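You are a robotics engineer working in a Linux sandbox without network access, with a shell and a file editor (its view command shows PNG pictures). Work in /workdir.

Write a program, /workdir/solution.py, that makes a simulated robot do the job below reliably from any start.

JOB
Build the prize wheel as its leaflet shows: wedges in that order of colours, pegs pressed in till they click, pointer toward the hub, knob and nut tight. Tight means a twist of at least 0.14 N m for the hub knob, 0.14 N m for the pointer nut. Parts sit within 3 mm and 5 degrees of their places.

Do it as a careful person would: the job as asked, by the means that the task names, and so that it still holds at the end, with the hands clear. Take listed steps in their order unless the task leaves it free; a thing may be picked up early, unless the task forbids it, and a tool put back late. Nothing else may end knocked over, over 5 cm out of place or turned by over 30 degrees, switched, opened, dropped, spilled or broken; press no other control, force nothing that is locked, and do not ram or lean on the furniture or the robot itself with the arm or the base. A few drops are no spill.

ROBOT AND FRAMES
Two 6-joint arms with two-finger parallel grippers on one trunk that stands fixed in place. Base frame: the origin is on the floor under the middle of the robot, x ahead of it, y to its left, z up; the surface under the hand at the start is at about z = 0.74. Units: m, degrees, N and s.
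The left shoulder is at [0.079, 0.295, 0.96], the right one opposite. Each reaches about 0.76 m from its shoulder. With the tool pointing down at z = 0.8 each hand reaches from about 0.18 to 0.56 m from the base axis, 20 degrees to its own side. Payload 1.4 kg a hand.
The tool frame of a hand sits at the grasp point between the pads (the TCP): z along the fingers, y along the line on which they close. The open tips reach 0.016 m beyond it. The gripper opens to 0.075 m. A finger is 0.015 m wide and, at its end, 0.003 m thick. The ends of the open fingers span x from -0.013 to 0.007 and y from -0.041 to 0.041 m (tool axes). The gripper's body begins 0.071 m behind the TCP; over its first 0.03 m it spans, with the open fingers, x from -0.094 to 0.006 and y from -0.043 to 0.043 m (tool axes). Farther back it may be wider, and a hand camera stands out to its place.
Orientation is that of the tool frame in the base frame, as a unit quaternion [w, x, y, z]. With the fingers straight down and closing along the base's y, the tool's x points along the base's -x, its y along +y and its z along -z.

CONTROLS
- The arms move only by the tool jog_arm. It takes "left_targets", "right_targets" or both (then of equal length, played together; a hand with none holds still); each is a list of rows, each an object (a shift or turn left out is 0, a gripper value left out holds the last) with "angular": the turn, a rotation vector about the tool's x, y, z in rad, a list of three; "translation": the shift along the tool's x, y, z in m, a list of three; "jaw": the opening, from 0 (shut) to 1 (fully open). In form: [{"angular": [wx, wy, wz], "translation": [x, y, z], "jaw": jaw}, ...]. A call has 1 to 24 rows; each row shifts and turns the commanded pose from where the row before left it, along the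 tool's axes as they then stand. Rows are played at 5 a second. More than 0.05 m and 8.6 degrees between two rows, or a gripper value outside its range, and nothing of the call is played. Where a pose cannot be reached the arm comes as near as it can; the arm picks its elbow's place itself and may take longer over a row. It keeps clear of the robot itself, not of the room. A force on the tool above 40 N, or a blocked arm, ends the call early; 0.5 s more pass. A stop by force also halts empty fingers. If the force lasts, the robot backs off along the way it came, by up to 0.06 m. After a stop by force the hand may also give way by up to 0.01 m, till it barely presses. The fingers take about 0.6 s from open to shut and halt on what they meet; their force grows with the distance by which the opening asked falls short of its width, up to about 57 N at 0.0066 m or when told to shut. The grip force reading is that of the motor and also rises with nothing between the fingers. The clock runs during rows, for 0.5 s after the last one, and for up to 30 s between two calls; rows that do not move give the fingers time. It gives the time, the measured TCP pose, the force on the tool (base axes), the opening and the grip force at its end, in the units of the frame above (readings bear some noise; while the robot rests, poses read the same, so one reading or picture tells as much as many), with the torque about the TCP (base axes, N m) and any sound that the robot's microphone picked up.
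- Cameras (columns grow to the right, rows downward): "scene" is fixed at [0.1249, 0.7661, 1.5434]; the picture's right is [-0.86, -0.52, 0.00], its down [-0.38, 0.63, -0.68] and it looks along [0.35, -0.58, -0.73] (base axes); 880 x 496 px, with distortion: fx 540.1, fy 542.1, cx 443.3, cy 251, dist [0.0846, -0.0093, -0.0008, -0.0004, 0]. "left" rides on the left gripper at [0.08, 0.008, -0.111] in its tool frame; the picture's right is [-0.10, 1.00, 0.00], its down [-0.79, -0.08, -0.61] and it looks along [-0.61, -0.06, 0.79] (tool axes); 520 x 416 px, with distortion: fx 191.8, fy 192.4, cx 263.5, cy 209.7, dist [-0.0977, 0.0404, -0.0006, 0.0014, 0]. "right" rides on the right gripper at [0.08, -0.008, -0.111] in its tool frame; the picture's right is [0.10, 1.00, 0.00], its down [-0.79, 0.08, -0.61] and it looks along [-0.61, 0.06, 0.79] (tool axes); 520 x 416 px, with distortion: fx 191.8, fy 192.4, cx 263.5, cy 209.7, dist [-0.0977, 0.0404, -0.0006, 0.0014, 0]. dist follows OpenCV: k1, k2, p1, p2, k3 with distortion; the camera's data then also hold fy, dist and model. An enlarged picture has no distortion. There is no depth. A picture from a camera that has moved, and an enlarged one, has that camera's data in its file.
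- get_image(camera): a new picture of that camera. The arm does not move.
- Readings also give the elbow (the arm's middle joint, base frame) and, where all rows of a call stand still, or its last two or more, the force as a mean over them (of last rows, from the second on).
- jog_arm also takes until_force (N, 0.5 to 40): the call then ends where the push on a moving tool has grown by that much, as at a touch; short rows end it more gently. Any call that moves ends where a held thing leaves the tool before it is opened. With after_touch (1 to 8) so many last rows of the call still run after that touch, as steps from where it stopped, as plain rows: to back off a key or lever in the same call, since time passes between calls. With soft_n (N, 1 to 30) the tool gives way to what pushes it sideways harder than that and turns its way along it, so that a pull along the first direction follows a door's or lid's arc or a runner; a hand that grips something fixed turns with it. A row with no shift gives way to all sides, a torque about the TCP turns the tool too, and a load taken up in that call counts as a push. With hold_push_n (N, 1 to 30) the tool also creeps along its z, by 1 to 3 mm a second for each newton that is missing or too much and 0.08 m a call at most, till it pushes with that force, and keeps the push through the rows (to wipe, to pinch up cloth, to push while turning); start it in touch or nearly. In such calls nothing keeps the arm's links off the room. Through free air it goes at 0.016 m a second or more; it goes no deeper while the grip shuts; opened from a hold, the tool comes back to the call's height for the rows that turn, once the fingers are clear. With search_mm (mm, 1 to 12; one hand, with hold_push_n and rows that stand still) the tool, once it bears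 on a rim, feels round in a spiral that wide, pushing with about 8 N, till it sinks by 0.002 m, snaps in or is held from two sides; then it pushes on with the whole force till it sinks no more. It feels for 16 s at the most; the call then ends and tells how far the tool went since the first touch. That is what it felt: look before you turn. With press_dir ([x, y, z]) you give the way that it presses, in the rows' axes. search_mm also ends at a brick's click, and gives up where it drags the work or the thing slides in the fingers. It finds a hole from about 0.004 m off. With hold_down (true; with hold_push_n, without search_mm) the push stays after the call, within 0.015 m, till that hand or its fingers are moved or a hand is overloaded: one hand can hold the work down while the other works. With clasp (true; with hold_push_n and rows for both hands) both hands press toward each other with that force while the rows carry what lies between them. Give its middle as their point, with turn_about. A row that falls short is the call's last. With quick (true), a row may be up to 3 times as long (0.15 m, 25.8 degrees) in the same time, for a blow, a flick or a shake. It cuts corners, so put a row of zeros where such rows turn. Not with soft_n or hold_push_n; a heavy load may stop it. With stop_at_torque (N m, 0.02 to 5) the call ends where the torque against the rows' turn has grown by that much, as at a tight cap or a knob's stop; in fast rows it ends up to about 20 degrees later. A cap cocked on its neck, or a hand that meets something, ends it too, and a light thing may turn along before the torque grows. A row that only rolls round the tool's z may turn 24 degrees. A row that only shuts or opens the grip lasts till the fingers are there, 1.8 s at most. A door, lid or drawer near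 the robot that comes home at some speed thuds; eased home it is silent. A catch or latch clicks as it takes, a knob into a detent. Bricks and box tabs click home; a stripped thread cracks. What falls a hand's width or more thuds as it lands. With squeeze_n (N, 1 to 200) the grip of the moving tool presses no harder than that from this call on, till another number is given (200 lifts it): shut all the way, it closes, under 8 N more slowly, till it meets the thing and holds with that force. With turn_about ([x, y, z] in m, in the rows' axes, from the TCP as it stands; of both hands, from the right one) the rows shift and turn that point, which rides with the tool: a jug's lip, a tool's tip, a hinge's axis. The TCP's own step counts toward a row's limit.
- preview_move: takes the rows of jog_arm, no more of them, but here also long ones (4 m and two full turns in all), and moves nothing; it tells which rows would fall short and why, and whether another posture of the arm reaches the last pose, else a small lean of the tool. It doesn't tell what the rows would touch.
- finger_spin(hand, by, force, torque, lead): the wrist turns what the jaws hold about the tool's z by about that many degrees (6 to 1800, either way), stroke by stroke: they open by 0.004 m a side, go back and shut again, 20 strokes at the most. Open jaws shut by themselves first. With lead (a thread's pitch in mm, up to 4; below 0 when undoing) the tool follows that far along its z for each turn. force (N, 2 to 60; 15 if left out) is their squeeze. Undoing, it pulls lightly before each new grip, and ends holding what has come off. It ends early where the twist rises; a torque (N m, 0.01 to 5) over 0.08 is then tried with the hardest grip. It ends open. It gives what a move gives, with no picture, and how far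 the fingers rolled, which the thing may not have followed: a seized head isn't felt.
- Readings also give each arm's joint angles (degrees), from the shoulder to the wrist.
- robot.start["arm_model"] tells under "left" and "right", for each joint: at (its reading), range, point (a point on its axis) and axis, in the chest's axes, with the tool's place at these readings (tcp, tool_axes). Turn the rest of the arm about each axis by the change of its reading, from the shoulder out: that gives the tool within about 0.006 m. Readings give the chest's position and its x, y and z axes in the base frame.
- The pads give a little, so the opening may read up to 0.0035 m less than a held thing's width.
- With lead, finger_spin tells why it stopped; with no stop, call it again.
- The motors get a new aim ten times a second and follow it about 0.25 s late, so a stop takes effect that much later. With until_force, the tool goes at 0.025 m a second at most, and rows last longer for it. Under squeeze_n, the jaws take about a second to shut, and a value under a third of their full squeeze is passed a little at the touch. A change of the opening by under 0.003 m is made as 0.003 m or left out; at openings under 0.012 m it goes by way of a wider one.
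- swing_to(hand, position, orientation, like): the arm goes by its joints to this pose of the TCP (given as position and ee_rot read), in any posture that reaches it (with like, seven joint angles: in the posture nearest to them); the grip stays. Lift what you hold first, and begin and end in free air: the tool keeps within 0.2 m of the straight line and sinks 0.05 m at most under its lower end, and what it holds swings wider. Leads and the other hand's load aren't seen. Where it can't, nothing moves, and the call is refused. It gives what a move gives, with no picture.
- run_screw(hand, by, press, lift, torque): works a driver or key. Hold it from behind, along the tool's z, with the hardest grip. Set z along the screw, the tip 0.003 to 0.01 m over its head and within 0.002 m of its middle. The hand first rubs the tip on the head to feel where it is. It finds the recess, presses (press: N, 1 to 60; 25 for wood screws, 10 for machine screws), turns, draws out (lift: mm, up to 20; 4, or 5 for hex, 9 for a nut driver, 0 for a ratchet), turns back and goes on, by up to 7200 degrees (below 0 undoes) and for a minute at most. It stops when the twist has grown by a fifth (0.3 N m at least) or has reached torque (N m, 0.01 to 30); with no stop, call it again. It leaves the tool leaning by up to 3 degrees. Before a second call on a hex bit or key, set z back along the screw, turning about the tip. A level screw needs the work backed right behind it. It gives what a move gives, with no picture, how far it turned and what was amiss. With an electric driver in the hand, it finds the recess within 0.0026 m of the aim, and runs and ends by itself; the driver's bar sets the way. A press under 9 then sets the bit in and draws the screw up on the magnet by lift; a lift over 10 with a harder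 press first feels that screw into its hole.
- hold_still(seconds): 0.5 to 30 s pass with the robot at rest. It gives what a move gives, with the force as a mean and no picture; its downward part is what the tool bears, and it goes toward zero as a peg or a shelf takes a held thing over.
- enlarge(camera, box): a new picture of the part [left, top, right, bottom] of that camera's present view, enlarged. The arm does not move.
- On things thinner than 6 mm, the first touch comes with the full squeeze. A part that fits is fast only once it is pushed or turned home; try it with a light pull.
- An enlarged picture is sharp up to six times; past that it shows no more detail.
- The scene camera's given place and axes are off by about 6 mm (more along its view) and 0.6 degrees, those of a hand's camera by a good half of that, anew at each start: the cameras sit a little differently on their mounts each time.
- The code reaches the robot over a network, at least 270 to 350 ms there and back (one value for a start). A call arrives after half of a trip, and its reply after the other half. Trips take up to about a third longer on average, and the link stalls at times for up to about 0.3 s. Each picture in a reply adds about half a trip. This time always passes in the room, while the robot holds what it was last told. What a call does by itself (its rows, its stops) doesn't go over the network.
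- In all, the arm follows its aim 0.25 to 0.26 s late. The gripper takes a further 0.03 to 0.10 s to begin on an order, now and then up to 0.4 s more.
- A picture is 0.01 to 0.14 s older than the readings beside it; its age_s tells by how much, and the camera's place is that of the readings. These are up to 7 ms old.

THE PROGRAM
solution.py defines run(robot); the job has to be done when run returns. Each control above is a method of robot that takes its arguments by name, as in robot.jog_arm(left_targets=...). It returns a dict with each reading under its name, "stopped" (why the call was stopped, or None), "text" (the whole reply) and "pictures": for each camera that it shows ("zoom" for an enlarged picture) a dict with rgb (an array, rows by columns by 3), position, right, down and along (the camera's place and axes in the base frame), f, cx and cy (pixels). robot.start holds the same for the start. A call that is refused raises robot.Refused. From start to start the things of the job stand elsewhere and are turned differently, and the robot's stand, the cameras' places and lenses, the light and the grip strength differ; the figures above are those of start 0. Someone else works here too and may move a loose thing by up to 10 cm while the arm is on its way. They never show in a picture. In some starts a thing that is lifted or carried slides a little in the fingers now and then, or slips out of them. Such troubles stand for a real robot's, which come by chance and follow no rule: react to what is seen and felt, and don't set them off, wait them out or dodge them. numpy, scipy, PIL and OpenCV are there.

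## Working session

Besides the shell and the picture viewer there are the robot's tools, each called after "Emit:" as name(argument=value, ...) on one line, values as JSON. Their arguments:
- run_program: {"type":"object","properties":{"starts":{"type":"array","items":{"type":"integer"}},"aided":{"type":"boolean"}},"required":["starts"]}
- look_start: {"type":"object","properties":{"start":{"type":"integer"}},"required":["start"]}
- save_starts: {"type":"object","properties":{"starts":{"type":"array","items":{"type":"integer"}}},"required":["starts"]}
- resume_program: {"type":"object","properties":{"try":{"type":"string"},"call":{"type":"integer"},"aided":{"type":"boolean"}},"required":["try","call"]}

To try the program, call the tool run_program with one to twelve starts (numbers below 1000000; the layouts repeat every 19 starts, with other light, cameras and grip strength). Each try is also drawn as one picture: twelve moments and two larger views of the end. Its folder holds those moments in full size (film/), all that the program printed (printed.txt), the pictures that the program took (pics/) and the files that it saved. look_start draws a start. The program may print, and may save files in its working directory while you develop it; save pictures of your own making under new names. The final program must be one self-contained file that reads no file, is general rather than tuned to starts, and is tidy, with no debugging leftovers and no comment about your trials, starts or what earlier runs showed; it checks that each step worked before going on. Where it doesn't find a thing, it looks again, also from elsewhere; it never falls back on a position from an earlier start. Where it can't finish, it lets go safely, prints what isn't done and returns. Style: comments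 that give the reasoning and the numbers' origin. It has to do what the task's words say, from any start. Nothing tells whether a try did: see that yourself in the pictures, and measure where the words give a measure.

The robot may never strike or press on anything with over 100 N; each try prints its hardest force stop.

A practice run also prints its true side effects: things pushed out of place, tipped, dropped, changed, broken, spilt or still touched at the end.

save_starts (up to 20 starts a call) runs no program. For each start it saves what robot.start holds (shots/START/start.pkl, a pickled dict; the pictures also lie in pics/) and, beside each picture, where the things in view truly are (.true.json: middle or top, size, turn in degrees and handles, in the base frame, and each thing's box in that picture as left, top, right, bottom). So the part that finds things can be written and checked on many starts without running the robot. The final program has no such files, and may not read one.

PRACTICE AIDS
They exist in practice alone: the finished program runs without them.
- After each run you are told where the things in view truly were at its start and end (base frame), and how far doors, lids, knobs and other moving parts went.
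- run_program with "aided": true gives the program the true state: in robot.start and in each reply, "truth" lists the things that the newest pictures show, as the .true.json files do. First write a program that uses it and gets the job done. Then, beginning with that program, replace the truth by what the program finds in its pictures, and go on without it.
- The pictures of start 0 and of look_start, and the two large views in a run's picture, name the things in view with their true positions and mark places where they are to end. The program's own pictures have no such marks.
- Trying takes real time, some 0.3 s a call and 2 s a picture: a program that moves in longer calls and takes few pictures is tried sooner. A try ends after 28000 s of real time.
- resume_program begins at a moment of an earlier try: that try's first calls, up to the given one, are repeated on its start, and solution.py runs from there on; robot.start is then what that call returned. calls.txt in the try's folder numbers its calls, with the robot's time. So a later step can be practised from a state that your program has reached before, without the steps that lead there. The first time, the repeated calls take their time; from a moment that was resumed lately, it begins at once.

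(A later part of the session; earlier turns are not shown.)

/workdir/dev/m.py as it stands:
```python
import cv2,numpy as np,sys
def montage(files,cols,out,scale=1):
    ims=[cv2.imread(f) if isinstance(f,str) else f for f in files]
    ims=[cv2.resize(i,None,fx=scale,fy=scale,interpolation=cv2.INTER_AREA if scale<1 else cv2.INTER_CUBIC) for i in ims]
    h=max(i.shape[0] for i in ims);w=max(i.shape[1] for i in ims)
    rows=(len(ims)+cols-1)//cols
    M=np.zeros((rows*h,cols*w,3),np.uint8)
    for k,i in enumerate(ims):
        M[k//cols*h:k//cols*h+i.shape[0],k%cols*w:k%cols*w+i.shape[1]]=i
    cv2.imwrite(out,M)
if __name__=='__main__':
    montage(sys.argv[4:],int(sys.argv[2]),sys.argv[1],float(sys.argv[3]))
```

```bash
cd /workdir; ls; ls dev dev/src runs; cat dev/build.py dev/lib.py
```

```text
dev
pics
runs
shots
solution.py
start0
dev:
a.png
b.png
ba.py
build.py
fit.py
kin0.py
lay.py
lib.py
m.py
mask.png
plot.py
reach.py
sfm.py
src
t.py
t2.py

dev/src:
00_head.py
10_chain.py
20_arm.py
30_calib.py

runs:
002_start1
003_start1
004_start1
005_start1
005_start5
006_start1
006_start2
007_start1
008_start1
009_start1
010_start1
import sys,glob
src=[open(f).read().rstrip('\n') for f in sorted(glob.glob('/workdir/dev/src/*.py'))]
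src+=[open(f).read().rstrip('\n') for f in sys.argv[1:]]
open('/workdir/solution.py','w').write('\n\n\n'.join(src)+'\n')
import glob,pickle,sys,json,time
for _f in sorted(glob.glob('/workdir/dev/src/*.py')): exec(compile(open(_f).read(),_f,'exec'))
sys.path.insert(0,'/workdir/dev')
from m import montage
np.set_printoptions(suppress=True,precision=3,linewidth=200)
class Fake:
    def __init__(s,start): s.start=start
def mkpic(arm,raw,play,gap=0.075):
    p=Picture(raw,None);p.arm,p.play,p.gap=arm,play,gap
    p.motors=arm.chain.joints(camera_pose(raw)@inverse(arm.chain.mount));p.locate();return p
```

```bash
cd /workdir; cat dev/src/00_head.py dev/src/10_chain.py
```

```text
"""Builds the prize wheel of the leaflet with two soft arms and their hand cameras."""
import itertools

import cv2
import numpy as np
import scipy.sparse
import scipy.sparse.csgraph
from scipy.spatial import ConvexHull
from scipy.spatial.transform import Rotation

MM = 1e-3
DEG = np.pi / 180
UP = np.array([0.0, 0.0, 1.0])
SIDES = ("left", "right")


class Trouble(Exception):
    """A step went wrong in a way that a fresh look and another attempt may mend."""


# ---------------------------------------------------------------------------------------------
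# Frames. A pose is a 4 x 4 matrix; most helpers also take stacks of them.
# ---------------------------------------------------------------------------------------------

def turn(axis, angle):
    """Pose that turns by angle about x, y or z (axis 0, 1 or 2)."""
    angle = np.asarray(angle, float)
    pose = np.tile(np.eye(4), angle.shape + (1, 1))
    i, j = (axis + 1) % 3, (axis + 2) % 3
    pose[..., i, i] = pose[..., j, j] = np.cos(angle)
    pose[..., j, i] = np.sin(angle)
    pose[..., i, j] = -np.sin(angle)
    return pose


def shift(x=0.0, y=0.0, z=0.0):
    offset = np.stack(np.broadcast_arrays(x, y, z), -1)
    pose = np.tile(np.eye(4), offset.shape[:-1] + (1, 1))
    pose[..., :3, 3] = offset
    return pose


def upright(point, yaw=0.0):
    point = np.asarray(point, float)
    return shift(point[..., 0], point[..., 1], point[..., 2]) @ turn(2, yaw)


def rigid(rotation_vector, offset):
    pose = shift(*offset)
    pose[:3, :3] = Rotation.from_rotvec(rotation_vector).as_matrix()
    return pose


def nudged(pose, step):
    """The pose turned about its own origin by step[:3] and shifted by step[3:], in base axes."""
    result = rigid(step[:3], pose[:3, 3] + step[3:])
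    result[:3, :3] = result[:3, :3] @ pose[:3, :3]
    return result


def difference(pose, other):
    """The step that nudges other into pose."""
    spin = Rotation.from_matrix(pose[:3, :3] @ other[:3, :3].T).as_rotvec()
    return np.r_[spin, pose[:3, 3] - other[:3, 3]]


def inverse(pose):
    return np.linalg.inv(pose)


def carry(pose, points):
    return points @ np.swapaxes(pose[..., :3, :3], -1, -2) + pose[..., None, :3, 3]


def place_of(pose):
    return pose[..., :3, 3]


def yaw_of(pose):
    return np.arctan2(pose[..., 1, 0], pose[..., 0, 0])


def lean_of(pose):
    return np.arccos(np.clip(pose[..., 2, 2], -1, 1))


def wrap(angle, period=2 * np.pi):
    return (angle + period / 2) % period - period / 2


def length(vectors):
    return np.linalg.norm(vectors, axis=-1)


def unit(vectors):
    return vectors / np.maximum(length(vectors), 1e-12)[..., None]


def apart(a, b):
    """Distance of two points as seen from above."""
    return length(np.asarray(a)[..., :2] - np.asarray(b)[..., :2])


def cross_matrix(vectors):
    return np.cross(np.eye(3), vectors[..., None, :])


def hand_pose(point, heading, tilt):
    """Tool at point, fingers down, then tilted so that they point forward along heading."""
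    return upright(point, heading) @ turn(1, np.pi - np.asarray(tilt))
# ---------------------------------------------------------------------------------------------
# The arm's geometry
# ---------------------------------------------------------------------------------------------

class Chain:
    """Closed-form kinematics of one arm, with its lengths taken from robot.start["arm_model"].

    Joints: heading, shoulder, elbow, wrist pitch, wrist swing, roll. They are signed alike for both
    arms (the readings are mirrored), and the swing is zero when the hand is straight.
    """

    def __init__(self, start, side):
        model = start["arm_model"][side]
        point, axis = np.array(model["point"]), np.array(model["axis"])
        chest = np.array(start["chest position"])
        self.mirror = axis[0, 2]
        self.base = chest + [point[0, 0], point[0, 1], point[1, 2]]
        self.shoulder = apart(point[1], point[0])
        self.upper = length(point[3] - point[1])
        forearm = point[4] - point[3]
        self.fore = length(forearm)
        self.crook = (model["at"][1] + model["at"][3]) * DEG - np.arccos(forearm[2] / self.fore)
        wrist = point[5] + axis[5] * np.dot(point[6] - point[5], axis[5])
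        self.wrist = length(wrist - point[4])
        self.tool = np.array(model["tool_axes"]) @ (model["tcp"] - wrist)
        self.limits = np.sort([self.signed(ends) for ends in np.transpose(model["range"])], axis=0)
        tool = shift(*(chest + model["tcp"]))
        tool[:3, :3] = Rotation.from_matrix(np.transpose(model["tool_axes"])).as_matrix()
        self.mount = inverse(tool) @ camera_pose(start["pictures"][side])

    def signed(self, readings):
        a = np.asarray(readings) * DEG
        return np.array([self.mirror * a[0], a[1], a[3], a[4],
                         self.mirror * (a[5] - np.pi / 2), self.mirror * a[6]])

    def links(self, q):
        """The frame of each joint, and last that of the tool."""
        q = np.moveaxis(np.asarray(q), -1, 0)
        steps = (shift(*self.base) @ turn(2, q[0]), shift(self.shoulder) @ turn(1, q[1]),
                 shift(z=self.upper) @ turn(1, q[2] - self.crook),
                 shift(z=self.fore) @ turn(1, q[3] + self.crook),
                 shift(z=self.wrist) @ turn(0, q[4]), turn(2, q[5]), shift(*self.tool))
        return list(itertools.accumulate(steps, np.matmul))

    def pose(self, q):
        return self.links(q)[-1]

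    def jacobian(self, q, point):
        """Rows: turn and shift of a point that rides on the hand; columns: joints."""
        frames = self.links(q)
        axes = np.array([frame[:3, k] for frame, k in zip(frames, (2, 1, 1, 1, 0, 2))])
        arms = point - np.array([place_of(frame) for frame in frames[:6]])
        return np.hstack([axes, np.cross(axes, arms)]).T

    def joints(self, pose):
        """Elbow-up joints for a pose; beyond its reach the elbow angle comes out under its limit."""
        centre = place_of(pose) - pose[..., :3, :3] @ self.tool - self.base
        heading = np.arctan2(centre[..., 1], centre[..., 0])
        local = turn(2, -heading) @ pose
        pitch = np.arctan2(local[..., 0, 2], local[..., 2, 2]) % (2 * np.pi)
        out = length(centre[..., :2]) - self.shoulder - self.wrist * np.sin(pitch)
        high = centre[..., 2] - self.wrist * np.cos(pitch)
        cosine = (out ** 2 + high ** 2 - self.upper ** 2 - self.fore ** 2) / (2 * self.upper * self.fore)
        bend = np.arccos(np.clip(cosine, -1, 1))
        shoulder = np.arctan2(out, high) - np.arctan2(self.fore * np.sin(bend),
                                                      self.upper + self.fore * np.cos(bend))
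        elbow = bend + self.crook
        return np.stack([heading, shoulder, elbow, pitch - shoulder - elbow,
                         -np.arcsin(np.clip(local[..., 1, 2], -1, 1)),
                         np.arctan2(local[..., 1, 0], local[..., 1, 1])], -1)

    def slack(self, q):
        """Angle left to the nearest joint limit. An elbow within 12 degrees of straight counts as
        at its limit: there a millimetre of reach takes a whole degree."""
        room = np.minimum(q - self.limits[0], self.limits[1] - q).min(-1)
        return np.minimum(room, q[..., 2] - self.crook - 12 * DEG)


def camera_pose(picture):
    pose = shift(*picture["position"])
    axes = np.transpose([picture["right"], picture["down"], picture["along"]])
    pose[:3, :3] = Rotation.from_matrix(axes).as_matrix()
    return pose
```

```bash
cd /workdir; cat dev/src/20_arm.py dev/src/30_calib.py; cat dev/t.py; cat solution.py
```

```text
# ---------------------------------------------------------------------------------------------
# One arm: where it truly is, and how to get it somewhere in spite of its friction
# ---------------------------------------------------------------------------------------------

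# Joint properties, heading to roll, measured on this robot by slow ramps and by pressing on the table.
STIFFNESS = np.array([80.0, 80, 80, 10, 10, 10])                      # N m per rad
DRAG = np.array([0.28, 0.55, 0.42, 0.33, 0.42, 0.38]) * DEG           # lag behind a steady command
BACKLASH = np.array([0.135, 0.025, 0.01, 0.02, 0.04, 0.035]) * DEG    # half the play the motor misses
# Unknown at each start: six joint zeros, the camera's turn and shift on its mount, two wrist sags.
FLAW_SPREAD = np.r_[[1.5 * DEG] * 6, [0.5 * DEG] * 3, [3 * MM] * 3, [0.2 * DEG] * 2]
SAG = np.array([0.9, 1.0]) * DEG          # droop of wrist pitch and swing with the hand held level
FULL_GAP = 0.075


class Arm:
    """Keeps the commanded pose, the motor angles and the calibration of one arm."""

    def __init__(self, robot, side):
        self.robot, self.side = robot, side
        self.chain = Chain(robot.start, side)
        self.lens = robot.start["pictures"][side]
        self.flaws = np.zeros(len(FLAW_SPREAD))
        self.play = np.zeros(6)      # where the links stand within their backlash
        self.trim = np.zeros(6)      # learnt offset from motor angle to command (gravity, load)
        self.motors = None
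        self.held = None
        self.take_reading(robot.start)
        self.command = self.read_pose

    def take_reading(self, reply):
        value = {key[len(self.side) + 1:]: v for key, v in reply.items() if key.startswith(self.side)}
        self.reply, self.gap = reply, value["finger_gap"]
        self.force, self.moment = np.array(value["contact_force"]), np.array(value["moment"])
        self.read_pose = shift(*value["position"])
        self.read_pose[:3, :3] = Rotation.from_quat(np.roll(value["ee_rot"], -1)).as_matrix()
        # Angles, position and orientation are each rounded; weighted together they are finer.
        q = self.chain.signed(value["joint angles"])
        pose = self.chain.pose(q)
        weight = 1 / np.r_[[0.05 * DEG] * 3, [0.1 * MM] * 3, [0.04 * DEG] * 6]
        system = np.vstack([self.chain.jacobian(q, place_of(pose)), np.eye(6)])
        misfit = np.r_[difference(self.read_pose, pose), np.zeros(6)]
        q = q + np.linalg.lstsq(system * weight[:, None], misfit * weight, rcond=None)[0]
        if self.motors is not None:
            self.play = np.clip(self.play - (q - self.motors), -BACKLASH, BACKLASH)
        self.motors = q

    def bend(self, q, flaws=None):
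        """True joint angles less the motors' readings, backlash apart."""
        flaws = self.flaws if flaws is None else flaws
        pitch = q[1] + q[2] + q[3]
        lever = np.array([np.sin(pitch), np.cos(pitch) * np.sin(q[4])])
        return flaws[:6] + np.r_[0, 0, 0, (SAG + flaws[12:]) * lever, 0]

    @property
    def joints(self):
        return self.motors + self.play + self.bend(self.motors)

    @property
    def pose(self):
        return self.chain.pose(self.joints)

    def mount(self, flaws=None):
        flaws = self.flaws if flaws is None else flaws
        return self.chain.mount @ rigid(flaws[6:9], flaws[9:12])

    def aim(self, q, way=0.0):
        """The command that leaves the true joints at q when they arrive moving this way (-1 to 1)."""
        return q - self.bend(q) + self.trim + way * (DRAG + BACKLASH)

    def send(self, commands, jaw=None, **options):
        """Plays commanded joint angles, a row each (more where the step is too long for one)."""
        rows, last = [], self.command
        for pose in self.chain.pose(np.array(commands)):
            step = difference(pose, last)
            count = int(max(length(step[3:]) / 0.048, length(step[:3]) / (8.3 * DEG))) + 1
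            for _ in range(count):
                axes = last[:3, :3].T
                rows.append({"angular": (axes @ step[:3] / count).tolist(),
                             "translation": (axes @ step[3:] / count).tolist()})
                last = nudged(last, step / count)
        if jaw is not None:
            rows[0]["jaw"] = float(np.clip(jaw / FULL_GAP, 0, 1))
        for first in range(0, len(rows), 24):
            self.take_reading(self.robot.jog_arm(**{self.side + "_targets": rows[first:first + 24]},
                                                 **options))
            if self.reply["stopped"]:
                self.command = self.read_pose
                return False
        self.command = last
        return True

    def grip(self, gap, squeeze=200):
        self.send([self.chain.joints(self.command)], jaw=gap, squeeze_n=squeeze)

    def picture(self, around=None):
        """The whole view, or an enlargement of the part of it that holds these points."""
        if around is None:
            raw = self.robot.get_image(camera=self.side)["pictures"][self.side]
        else:
            pixels = Picture(self.lens, self.pose @ self.mount()).project(around)
            size = np.array(self.lens["rgb"].shape[1::-1])
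            low, high = np.clip([pixels.min(0), pixels.max(0)], 0, size)
            # Past six times an enlargement shows no more detail.
            half = size / 2 * np.clip(((high - low) / size).max(), 1 / 6, 1)
            middle = np.clip((low + high) / 2, half, size - half)
            box = [int(v) for v in np.r_[middle - half, middle + half]]
            raw = self.robot.enlarge(camera=self.side, box=box)["pictures"]["zoom"]
        picture = Picture(raw, None)
        picture.arm, picture.play, picture.gap = self, self.play, self.gap
        picture.motors = self.chain.joints(camera_pose(raw) @ inverse(self.chain.mount))
        picture.locate()
        return picture


class Picture:
    """A picture with its lens and the calibrated place of its camera."""

    def __init__(self, raw, pose):
        self.rgb, self.pose = np.asarray(raw["rgb"]), pose
        self.focal = np.array([raw["f"], raw.get("fy", raw["f"])])
        self.centre = np.array([raw["cx"], raw["cy"]]) - 0.5    # OpenCV counts from pixel middles
        self.distortion = np.array(raw.get("dist", np.zeros(5)), float)
        self.size = np.array(self.rgb.shape[1::-1])

    def locate(self, extra=0.0):
        self.joints = self.motors + self.play + self.arm.bend(self.motors) + extra
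        self.tool = self.arm.chain.pose(self.joints)
        self.pose = self.tool @ self.arm.mount()

    def project(self, points):
        local = (points - place_of(self.pose)) @ self.pose[:3, :3]
        flat = local[..., :2] / np.maximum(local[..., 2:], 1e-3)
        if self.distortion.any():
            k1, k2, p1, p2, _ = self.distortion
            flat = np.clip(flat, -3, 3)
            x, y = flat[..., 0], flat[..., 1]
            r2 = x * x + y * y
            radial = 1 + k1 * r2 + k2 * r2 * r2
            flat = np.stack([x * radial + 2 * p1 * x * y + p2 * (r2 + 2 * x * x),
                             y * radial + p1 * (r2 + 2 * y * y) + 2 * p2 * x * y], -1)
        return flat * self.focal + self.centre

    def undistort(self, pixels):
        flat = ((np.asarray(pixels, float) - self.centre) / self.focal).reshape(-1, 1, 2)
        until = (cv2.TERM_CRITERIA_COUNT, 30, 0)
        return cv2.undistortPointsIter(flat, np.eye(3), self.distortion, None, None, until)[:, 0]

    def rays(self, pixels):
        flat = self.undistort(pixels)
        return unit(np.c_[flat, np.ones(len(flat))]) @ self.pose[:3, :3].T

    def on_level(self, pixels, height):
        rays, eye = self.rays(pixels), place_of(self.pose)
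        return eye + rays * (height - eye[2]) / np.minimum(rays[:, 2:], -1e-3)

    def shows(self, pixels, border=2):
        return ((pixels >= border) & (pixels <= self.size - 1 - border)).all(-1)
# ---------------------------------------------------------------------------------------------
# Self-calibration: the joint zeros are off by a degree or so, and the room itself is the target
# ---------------------------------------------------------------------------------------------

def feature_tracks(pictures):
    """Spots seen in three or more pictures, as arrays of picture, spot and undistorted place."""
    sift = cv2.SIFT_create(1800, contrastThreshold=0.015)
    pixels, flats, looks = [], [], []
    for picture in pictures:
        spots, look = sift.detectAndCompute(cv2.cvtColor(picture.rgb, cv2.COLOR_RGB2GRAY), None)
        pixels.append(np.array([spot.pt for spot in spots]) - 0.25)    # SIFT's upsampling offset
        flats.append(picture.undistort(pixels[-1]))
        looks.append(np.sqrt(look / look.sum(1, keepdims=True)))
    first = np.cumsum([0] + [len(flat) for flat in flats])
    links = []
    for i, j in itertools.combinations(range(len(pictures)), 2):
        likeness = looks[i] @ looks[j].T
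        best, rows = likeness.argmax(1), np.arange(len(likeness))
        mutual, nearest = likeness.argmax(0)[best] == rows, 1 - likeness[rows, best]
        likeness[rows, best] = 0
        # Lowe's ratio test; a spot that stays put in the picture lies on the hand itself.
        good = mutual & (nearest < 0.6 * (1 - likeness.max(1))) & (length(pixels[i] - pixels[j][best]) > 4)
        a, b = rows[good], best[good]
        if len(a) >= 20:
            _, fits = cv2.findEssentialMat(flats[i][a], flats[j][b], np.eye(3), cv2.RANSAC, 0.999,
                                           1 / pictures[i].focal[0])
            if fits is not None and fits.sum() >= 20:
                links.append(np.c_[first[i] + a, first[j] + b][fits[:, 0] > 0])
    graph = scipy.sparse.coo_matrix((np.ones(sum(map(len, links))), np.vstack(links).T), (first[-1],) * 2)
    spot = scipy.sparse.csgraph.connected_components(graph, directed=False)[1]
    view = np.repeat(np.arange(len(pictures)), np.diff(first))
    views = np.bincount(np.unique(np.c_[spot, view], axis=0)[:, 0])
    keep = ((views >= 3) & (views == np.bincount(spot)))[spot]
    return view[keep], np.unique(spot[keep], return_inverse=True)[1], np.vstack(flats)[keep]


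def calibrate(arms, pictures):
    """Bundle adjustment with the arms' flaws as unknowns. Returns the median misfit in pixels.

    Each spot is a direction and an inverse distance from the first camera that saw it, which also
    suits spots across the room. Each picture has a little joint error of its own besides.
    """
    view, spot, seen = feature_tracks(pictures)
    count, flaw_count, focal = len(pictures), len(FLAW_SPREAD), pictures[0].focal[0]
    spread = np.r_[np.tile(FLAW_SPREAD, 2), np.tile(0.02 * DEG + 0.4 * BACKLASH, count)]
    unknowns = np.zeros(len(spread))

    def place_cameras(values):
        for arm, flaws in zip(arms, values[:2 * flaw_count].reshape(2, -1)):
            arm.flaws = flaws
        for picture, extra in zip(pictures, values[2 * flaw_count:].reshape(-1, 6)):
            picture.locate(extra)
        return np.array([picture.pose for picture in pictures])

    # The flaws are small, so how they move the cameras is worked out once.
    poses, effect = place_cameras(unknowns), np.zeros((count, 6, len(spread)))
    for k, picture in enumerate(pictures):
        effect[k, :, 2 * flaw_count + 6 * k:][:, :6] = picture.arm.chain.jacobian(picture.joints,
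                                                                                 place_of(poses[k]))
    for k in range(2 * flaw_count):
        moved = place_cameras(1e-4 * np.eye(len(spread))[k])
        effect[:, :, k] = [difference(a, b) / 1e-4 for a, b in zip(moved, poses)]
    effect = effect.reshape(6 * count, -1)

    rays = np.einsum("nij,nj->ni", poses[view, :3, :3], unit(np.c_[seen, np.ones(len(seen))]))
    first = np.unique(spot, return_index=True)[1]
    anchor, direction = place_of(poses)[view[first]], rays[first]
    trials = np.linspace(0.1, 7, 60)
    baseline = anchor[spot] - place_of(poses)[view]
    nearness = trials[np.argmin([np.bincount(spot, np.minimum(length(
        unit(direction[spot] + trial * baseline) - rays), 0.3)) for trial in trials], axis=0)]

    def blocks(values, columns, total):
        return scipy.sparse.bsr_matrix((values, columns, np.arange(len(values) + 1)),
                                       shape=(values.shape[1] * len(values), values.shape[2] * total))

    for round_ in range(30):
        poses = place_cameras(unknowns)
        to_camera = np.swapaxes(poses[view, :3, :3], 1, 2)
        baseline = anchor[spot] - place_of(poses)[view]
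        sight = direction[spot] + nearness[spot, None] * baseline
        local = np.einsum("nij,nj->ni", to_camera, sight)
        depth = np.maximum(local[:, 2:], 0.05)
        misfit = (local[:, :2] / depth - seen) * focal
        scale = max(0.5, 10 * 0.8 ** round_)      # outliers are shed step by step
        weight = 1 / (0.6 * scale * np.sqrt(1 + (length(misfit) / scale) ** 2))
        slope = np.concatenate([np.tile(np.eye(2), (len(seen), 1, 1)), -(local[:, :2] / depth)[..., None]], 2)
        slope = slope * (focal * weight[:, None] / depth)[..., None] @ to_camera
        across = unit(np.cross(direction, [0.3, 0.5, 0.8]))
        tangents = np.stack([across, np.cross(direction, across)], 2)
        by_camera = blocks(np.concatenate([slope @ cross_matrix(sight), -slope * nearness[spot, None, None]], 2),
                           view, count).tocsr()
        by_spot = slope @ np.concatenate([tangents[spot], baseline[..., None]], 2)
        normal = np.tile(np.eye(3), (len(first), 1, 1))
        np.add.at(normal, spot, np.swapaxes(by_spot, 1, 2) @ by_spot)
        loose = blocks(np.linalg.inv(normal), np.arange(len(first)), len(first)).tocsr()
        by_spot = blocks(by_spot, spot, len(first)).tocsr()
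        residual, both = (misfit * weight[:, None]).ravel(), by_camera.T @ by_spot
        reduced = (by_camera.T @ by_camera - both @ loose @ both.T).toarray()
        pull = by_camera.T @ residual - both @ (loose @ (by_spot.T @ residual))
        step = -np.linalg.solve(effect.T @ reduced @ effect + np.diag(spread ** -2.0),
                                effect.T @ pull + unknowns / spread ** 2)
        spot_step = -(loose @ (by_spot.T @ residual + both.T @ (effect @ step))).reshape(-1, 3)
        unknowns = unknowns + step
        direction = unit(direction + np.einsum("nij,nj->ni", tangents, spot_step[:, :2]))
        nearness = np.clip(nearness + np.clip(spot_step[:, 2], -1, 1), 0, 10)
    place_cameras(unknowns)
    return np.median(length(misfit))
exec(open('dev/lib.py').read())
for run in('runs/005_start1','runs/005_start5'):
    start,log=pickle.load(open(run+'/cal.pkl','rb'))
    for sel in(slice(0,12),slice(12,24),slice(24,36)):
        arms=[Arm(Fake(start),s) for s in SIDES];P=[]
        for a in arms:
            Q=[]
            for l in log:
                if l['side']!=a.side: continue
                a.take_reading(l['r'])
                if l['tag']=='big': Q.append(mkpic(a,l['pic'],a.play))
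            P+=Q[sel]
        t=time.time();m=calibrate(arms,P);print(run,sel,round(m,3),round(time.time()-t,1))
        for a in arms:
            q=a.chain.joints(hand_pose([0.45,0.0,0.8],-a.chain.base[1],0.2));T=a.chain.pose(q+a.bend(q))
            print('   ',np.round(a.flaws/np.r_[[DEG]*9,[MM]*3,DEG,DEG],2),'tcp',np.round((place_of(T)-[.45,0,.8])/MM,1),'cam',np.round(place_of(T@a.mount())/MM,1))
import numpy as np, cv2, time
from scipy.spatial.transform import Rotation as Rot
def rv(v): return cv2.Rodrigues(np.asarray(v,float))[0]
def logr(R): return Rot.from_matrix(R).as_rotvec()
def quat2R(q): return Rot.from_quat([q[1],q[2],q[3],q[0]]).as_matrix()
def R2quat(R):
    q=Rot.from_matrix(R).as_quat(); return [float(q[3]),float(q[0]),float(q[1]),float(q[2])]
def toolR(az,tilt):
    # az: heading of tool's -x (deg); tilt forward (deg)
    return rv([0,0,np.radians(az)])@rv([0,-np.radians(tilt),0])@np.diag([-1.,1,-1])
class Kin:
    def __init__(s,start,side):
        m=start['arm_model'][side]; k=[0,1,3,4,5,6]
        C=np.array(start['chest axes']).T; c=np.array(start['chest position'])
        s.q0=np.radians(np.array(m['at'])[k]); s.lim=np.radians(np.array(m['range'])[k])
        s.pt=np.array(m['point'])[k]@C.T+c; s.ax=np.array(m['axis'])[k]@C.T
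        s.ax/=np.linalg.norm(s.ax,axis=1)[:,None]
        s.p0=C@np.array(m['tcp'])+c; s.R0=Rot.from_matrix(C@np.array(m['tool_axes']).T).as_matrix()
    def fk(s,q,jac=False):
        R=np.eye(3);t=np.zeros(3);A=[];P=[]
        for i in range(6):
            A.append(R@s.ax[i]);P.append(R@s.pt[i]+t)
            Ri=rv(s.ax[i]*(q[i]-s.q0[i])); t=R@(s.pt[i]-Ri@s.pt[i])+t; R=R@Ri
        p=R@s.p0+t;Rt=R@s.R0
        if not jac: return p,Rt
        A=np.array(A);P=np.array(P)
        return p,Rt,np.vstack([np.cross(A,p-P).T,A.T])
    def ik(s,p,R,q=None):
        q=(s.q0 if q is None else q).copy()
        for it in range(60):
            pc,Rc,J=s.fk(q,True)
            e=np.r_[p-pc,0.25*logr(R@Rc.T)]; J[3:]*=0.25
            if np.linalg.norm(e)<2e-4: return q
            dq=J.T@np.linalg.solve(J@J.T+1e-4*np.eye(6),e)
            dq*=min(1,0.5/np.abs(dq).max())
            q=np.clip(q+dq,s.lim[:,0],s.lim[:,1])
        return None
class Arm:
    def __init__(s,robot,side):
        s.robot=robot;s.side=side;s.r=robot.start;s.p,s.R=s.meas();s.jaw=1.0
    def meas(s): return np.array(s.r[s.side+'_position']),quat2R(s.r[s.side+'_ee_rot'])
    def rows(s,p,R,step=0.04,ang=7.5,n=None):
        w=logr(s.R.T@R)
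        if n is None: n=int(max(1,np.ceil(np.linalg.norm(p-s.p)/step),np.ceil(np.degrees(np.linalg.norm(w))/ang)))
        d=(p-s.p)/n;out=[];Rc=s.R
        for i in range(n):
            out.append({'translation':(Rc.T@d).tolist(),'angular':(w/n).tolist()});Rc=Rc@rv(w/n)
        return out
    def go(s,p,R=None,jaw=None,step=0.04,ang=7.5,n=None,show=True,**kw):
        p=np.array(p,float);R=s.R if R is None else R
        rows=s.rows(p,R,step,ang,n)
        if jaw is not None:
            for r in rows:r['jaw']=jaw
        t0=time.time()
        for i in range(0,len(rows),24):
            s.r=s.robot.jog_arm(**{s.side+'_targets':rows[i:i+24]},**kw)
        s.p,s.R=p,R
        if show:s.show('go %.1fs'%(time.time()-t0))
        return s.r
    def show(s,tag=''):
        p,R=s.meas();r=s.r;k=s.side
        print(tag,'t=%.1f'%r['t'],'p',p,'err mm',np.round((p-s.p)*1e3,1),'deg',np.round(np.degrees(logr(R@s.R.T)),1),'F',r[k+'_contact_force'],'M',r[k+'_moment'],'gap',r[k+'_finger_gap'],r[k+'_grasp_force'],'q',r[k+'_joint angles'],r['stopped'],list(r.get('pictures',{})))
np.set_printoptions(suppress=True,linewidth=200,precision=4)
def run(robot):
    L=Arm(robot,'left');a=Arm(robot,'right')
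    L.go([0.25,0.42,0.97],toolR(0,0),show=False)
    R=toolR(25,35)
    a.go([0.50,-0.07,0.90],R);a.go([0.54,-0.047,0.88]);a.go([0.542,-0.047,0.815])
    robot.get_image(camera='right')
    a.go(a.p,jaw=0.0,n=4)
    robot.get_image(camera='right')
    for i in range(5): a.go(a.p+[-0.012,0,0],n=3)
    robot.get_image(camera='right')
    a.go(a.p+[0.012,0,0],n=3)
    for i in range(5): a.go(a.p+[0,0,0.01],n=3)
    print(robot.hold_still(seconds=1)['right_mean force'])
    robot.get_image(camera='scene')
    a.go(a.p+[-0.015,0.03,0],n=5)
    for i in range(5): a.go(a.p+[0,0,-0.01],n=3)
    a.go(a.p,jaw=1.0,n=4)
    a.go(a.p+[0,0,0.09])
    a.go([0.45,-0.45,0.85],toolR(-20,0),jaw=0)
    a.go([0.40,-0.425,0.85]);a.go([0.40,-0.425,0.76])
    L.go([0.42,0.38,0.85],toolR(10,0),jaw=0);L.go([0.42,0.38,0.765])
    for i in range(8): L.go(L.p+[0,0,-0.005],n=2)
    L.go([0.42,0.38,0.80]);L.go([0.46,0.38,0.80],toolR(10,35));L.go([0.46,0.38,0.765])
    for i in range(9): L.go(L.p+[0,0,-0.006],n=2)
    L.go(L.p+[0,0,0.1]);a.go(a.p+[0,0,0.1])
```

View /workdir/start0/pics/000_scene.png

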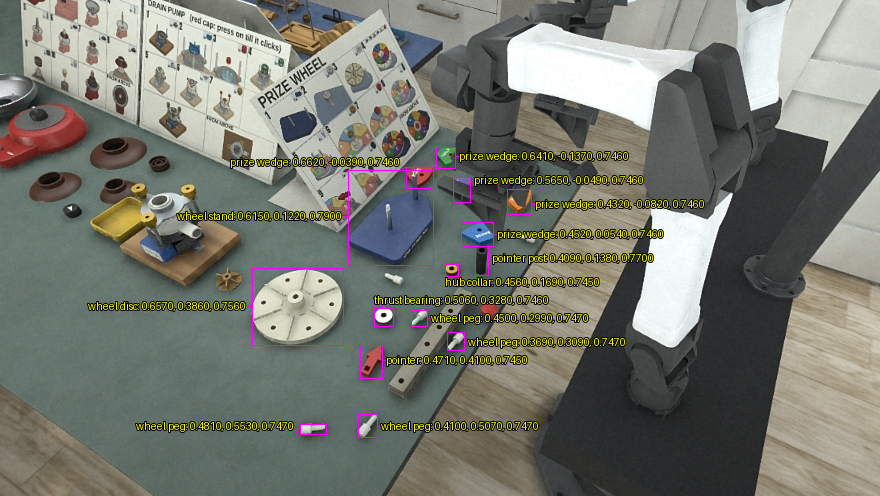

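```bash
cd /workdir; ls shots/0 shots/0/pics; cat shots/0/pics/*scene.true.json | head -c 3500; ls runs/005_start1 runs/005_start1/pics | head -30; ls runs/00[234]_start1/pics | head -80
```

```text
shots/0:
pics
start.pkl

shots/0/pics:
000_left.json
000_left.png
000_left.true.json
000_right.json
000_right.png
000_right.true.json
000_scene.json
000_scene.png
000_scene.true.json
{"time_s": 0.0, "things": [{"name": "wheel stand", "centre": [0.615, 0.122, 0.79], "size": [0.192, 0.124, 0.1], "yaw": -89.0, "tilt": 0, "foot_top_z": [0.74, 0.84], "box": [348, 170, 433, 265]}, {"name": "thrust bearing", "centre": [0.506, 0.328, 0.746], "size": [0.032, 0.032, 0.012], "yaw": -123.0, "tilt": 0, "foot_top_z": [0.74, 0.752], "box": [374, 308, 393, 326]}, {"name": "wheel disc", "centre": [0.657, 0.386, 0.756], "size": [0.16, 0.16, 0.032], "yaw": -152.0, "tilt": 0, "foot_top_z": [0.74, 0.772], "box": [252, 268, 343, 345]}, {"name": "prize wedge", "centre": [0.662, -0.039, 0.746], "size": [0.05, 0.077, 0.012], "yaw": -179.0, "tilt": 0, "foot_top_z": [0.74, 0.752], "box": [406, 167, 433, 188]}, {"name": "prize wedge", "centre": [0.52, -0.148, 0.746], "size": [0.05, 0.077, 0.012], "yaw": -115.0, "tilt": 0, "foot_top_z": [0.74, 0.752]}, {"name": "prize wedge", "centre": [0.452, 0.054, 0.746], "size": [0.05, 0.077, 0.012], "yaw": -35.0, "tilt": 0, "foot_top_z": [0.74, 0.752], "box": [461, 222, 493, 246]}, {"name": "prize wedge", "centre": [0.432, -0.082, 0.746], "size": [0.05, 0.077, 0.012], "yaw": -177.0, "tilt": 0, "foot_top_z": [0.74, 0.752], "box": [507, 189, 531, 214]}, {"name": "prize wedge", "centre": [0.641, -0.137, 0.746], "size": [0.05, 0.077, 0.012], "yaw": 179.0, "tilt": 0, "foot_top_z": [0.74, 0.752], "box": [436, 147, 455, 168]}, {"name": "prize wedge", "centre": [0.565, -0.049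, 0.746], "size": [0.05, 0.077, 0.012], "yaw": -171.0, "tilt": 0, "foot_top_z": [0.74, 0.752], "box": [453, 177, 470, 202]}, {"name": "hub collar", "centre": [0.456, 0.169, 0.745], "size": [0.024, 0.024, 0.01], "yaw": -123.0, "tilt": 0, "foot_top_z": [0.74, 0.75], "box": [445, 264, 458, 276]}, {"name": "pointer post", "centre": [0.409, 0.138, 0.77], "size": [0.021, 0.021, 0.06], "yaw": 172.0, "tilt": 0, "foot_top_z": [0.74, 0.8], "box": [475, 246, 488, 275]}, {"name": "pointer", "centre": [0.471, 0.41, 0.745], "size": [0.06, 0.028, 0.01], "yaw": 97.0, "tilt": 0, "foot_top_z": [0.74, 0.75], "box": [360, 345, 382, 378]}, {"name": "wheel peg", "centre": [0.369, 0.309, 0.747], "size": [0.014, 0.014, 0.037], "yaw": 176.0, "tilt": 91, "foot_top_z": [0.739, 0.755], "box": [447, 332, 464, 350]}, {"name": "wheel peg", "centre": [0.45, 0.299, 0.747], "size": [0.014, 0.014, 0.037], "yaw": 175.0, "tilt": 91, "foot_top_z": [0.739, 0.755], "box": [411, 310, 427, 326]}, {"name": "wheel peg", "centre": [0.41, 0.507, 0.747], "size": [0.014, 0.014, 0.037], "yaw": 173.0, "tilt": 91, "foot_top_z": [0.739, 0.755], "box": [358, 414, 377, 437]}, {"name": "wheel peg", "centre": [0.481, 0.553, 0.747], "size": [0.014, 0.014, 0.037], "yaw": 124.0, "tilt": 91, "foot_top_z": [0.739, 0.755], "box": [300, 424, 326, 434]}]}runs/005_start1:
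ba.pkl
cal.pkl
calls.txt
film
film.png
pics
printed.txt
solution.py
tracks.pkl

runs/005_start1/pics:
000_left.json
000_left.png
000_right.json
000_right.png
000_scene.json
000_scene.png
006_left.json
006_left.png
009_left.json
009_left.png
013_left.json
013_left.png
016_left.json
016_left.png
020_left.json
020_left.png
023_left.json
023_left.png
runs/002_start1/pics:
000_left.json
000_left.png
000_right.json
000_right.png
000_scene.json
000_scene.png

runs/003_start1/pics:
000_left.json
000_left.png
000_right.json
000_right.png
000_scene.json
000_scene.png
001_zoom.json
001_zoom.png
002_zoom.json
002_zoom.png
003_zoom.json
003_zoom.png
004_zoom.json
004_zoom.png
005_zoom.json
005_zoom.png
006_zoom.json
006_zoom.png
007_zoom.json
007_zoom.png
008_zoom.json
008_zoom.png
009_zoom.json
009_zoom.png
010_zoom.json
010_zoom.png

runs/004_start1/pics:
000_left.json
000_left.png
000_right.json
000_right.png
000_scene.json
000_scene.png
034_left.json
034_left.png
035_zoom.json
035_zoom.png
036_zoom.json
036_zoom.png
038_zoom.json
038_zoom.png
```

```bash
cd /workdir; ls runs/004_start1/pics/*.png; python3 dev/m.py dev/a.png 3 1.0 $(ls runs/004_start1/pics/*zoom.png | head -9)
```

```text
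runs/004_start1/pics/000_left.png
runs/004_start1/pics/000_right.png
runs/004_start1/pics/000_scene.png
runs/004_start1/pics/034_left.png
runs/004_start1/pics/035_zoom.png
runs/004_start1/pics/036_zoom.png
runs/004_start1/pics/038_zoom.png
```

View /workdir/dev/a.png

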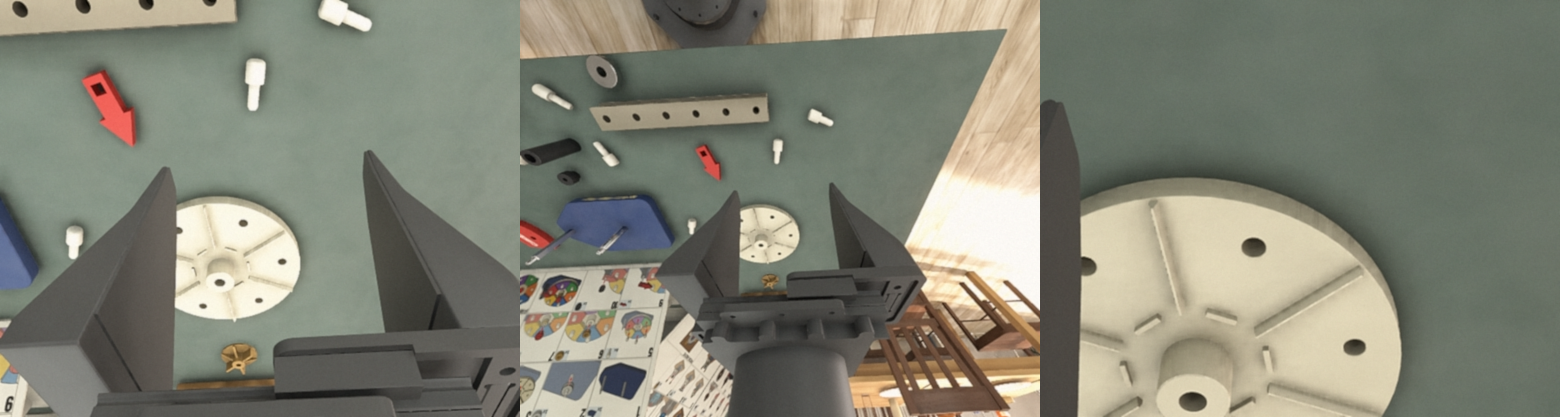

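```bash
cd /workdir; python3 dev/m.py dev/a.png 2 1.0 $(ls runs/003_start1/pics/*zoom.png | head -6); python3 dev/m.py dev/b.png 2 1.0 $(ls runs/003_start1/pics/*zoom.png | tail -4)
```

```text
(no output)
```

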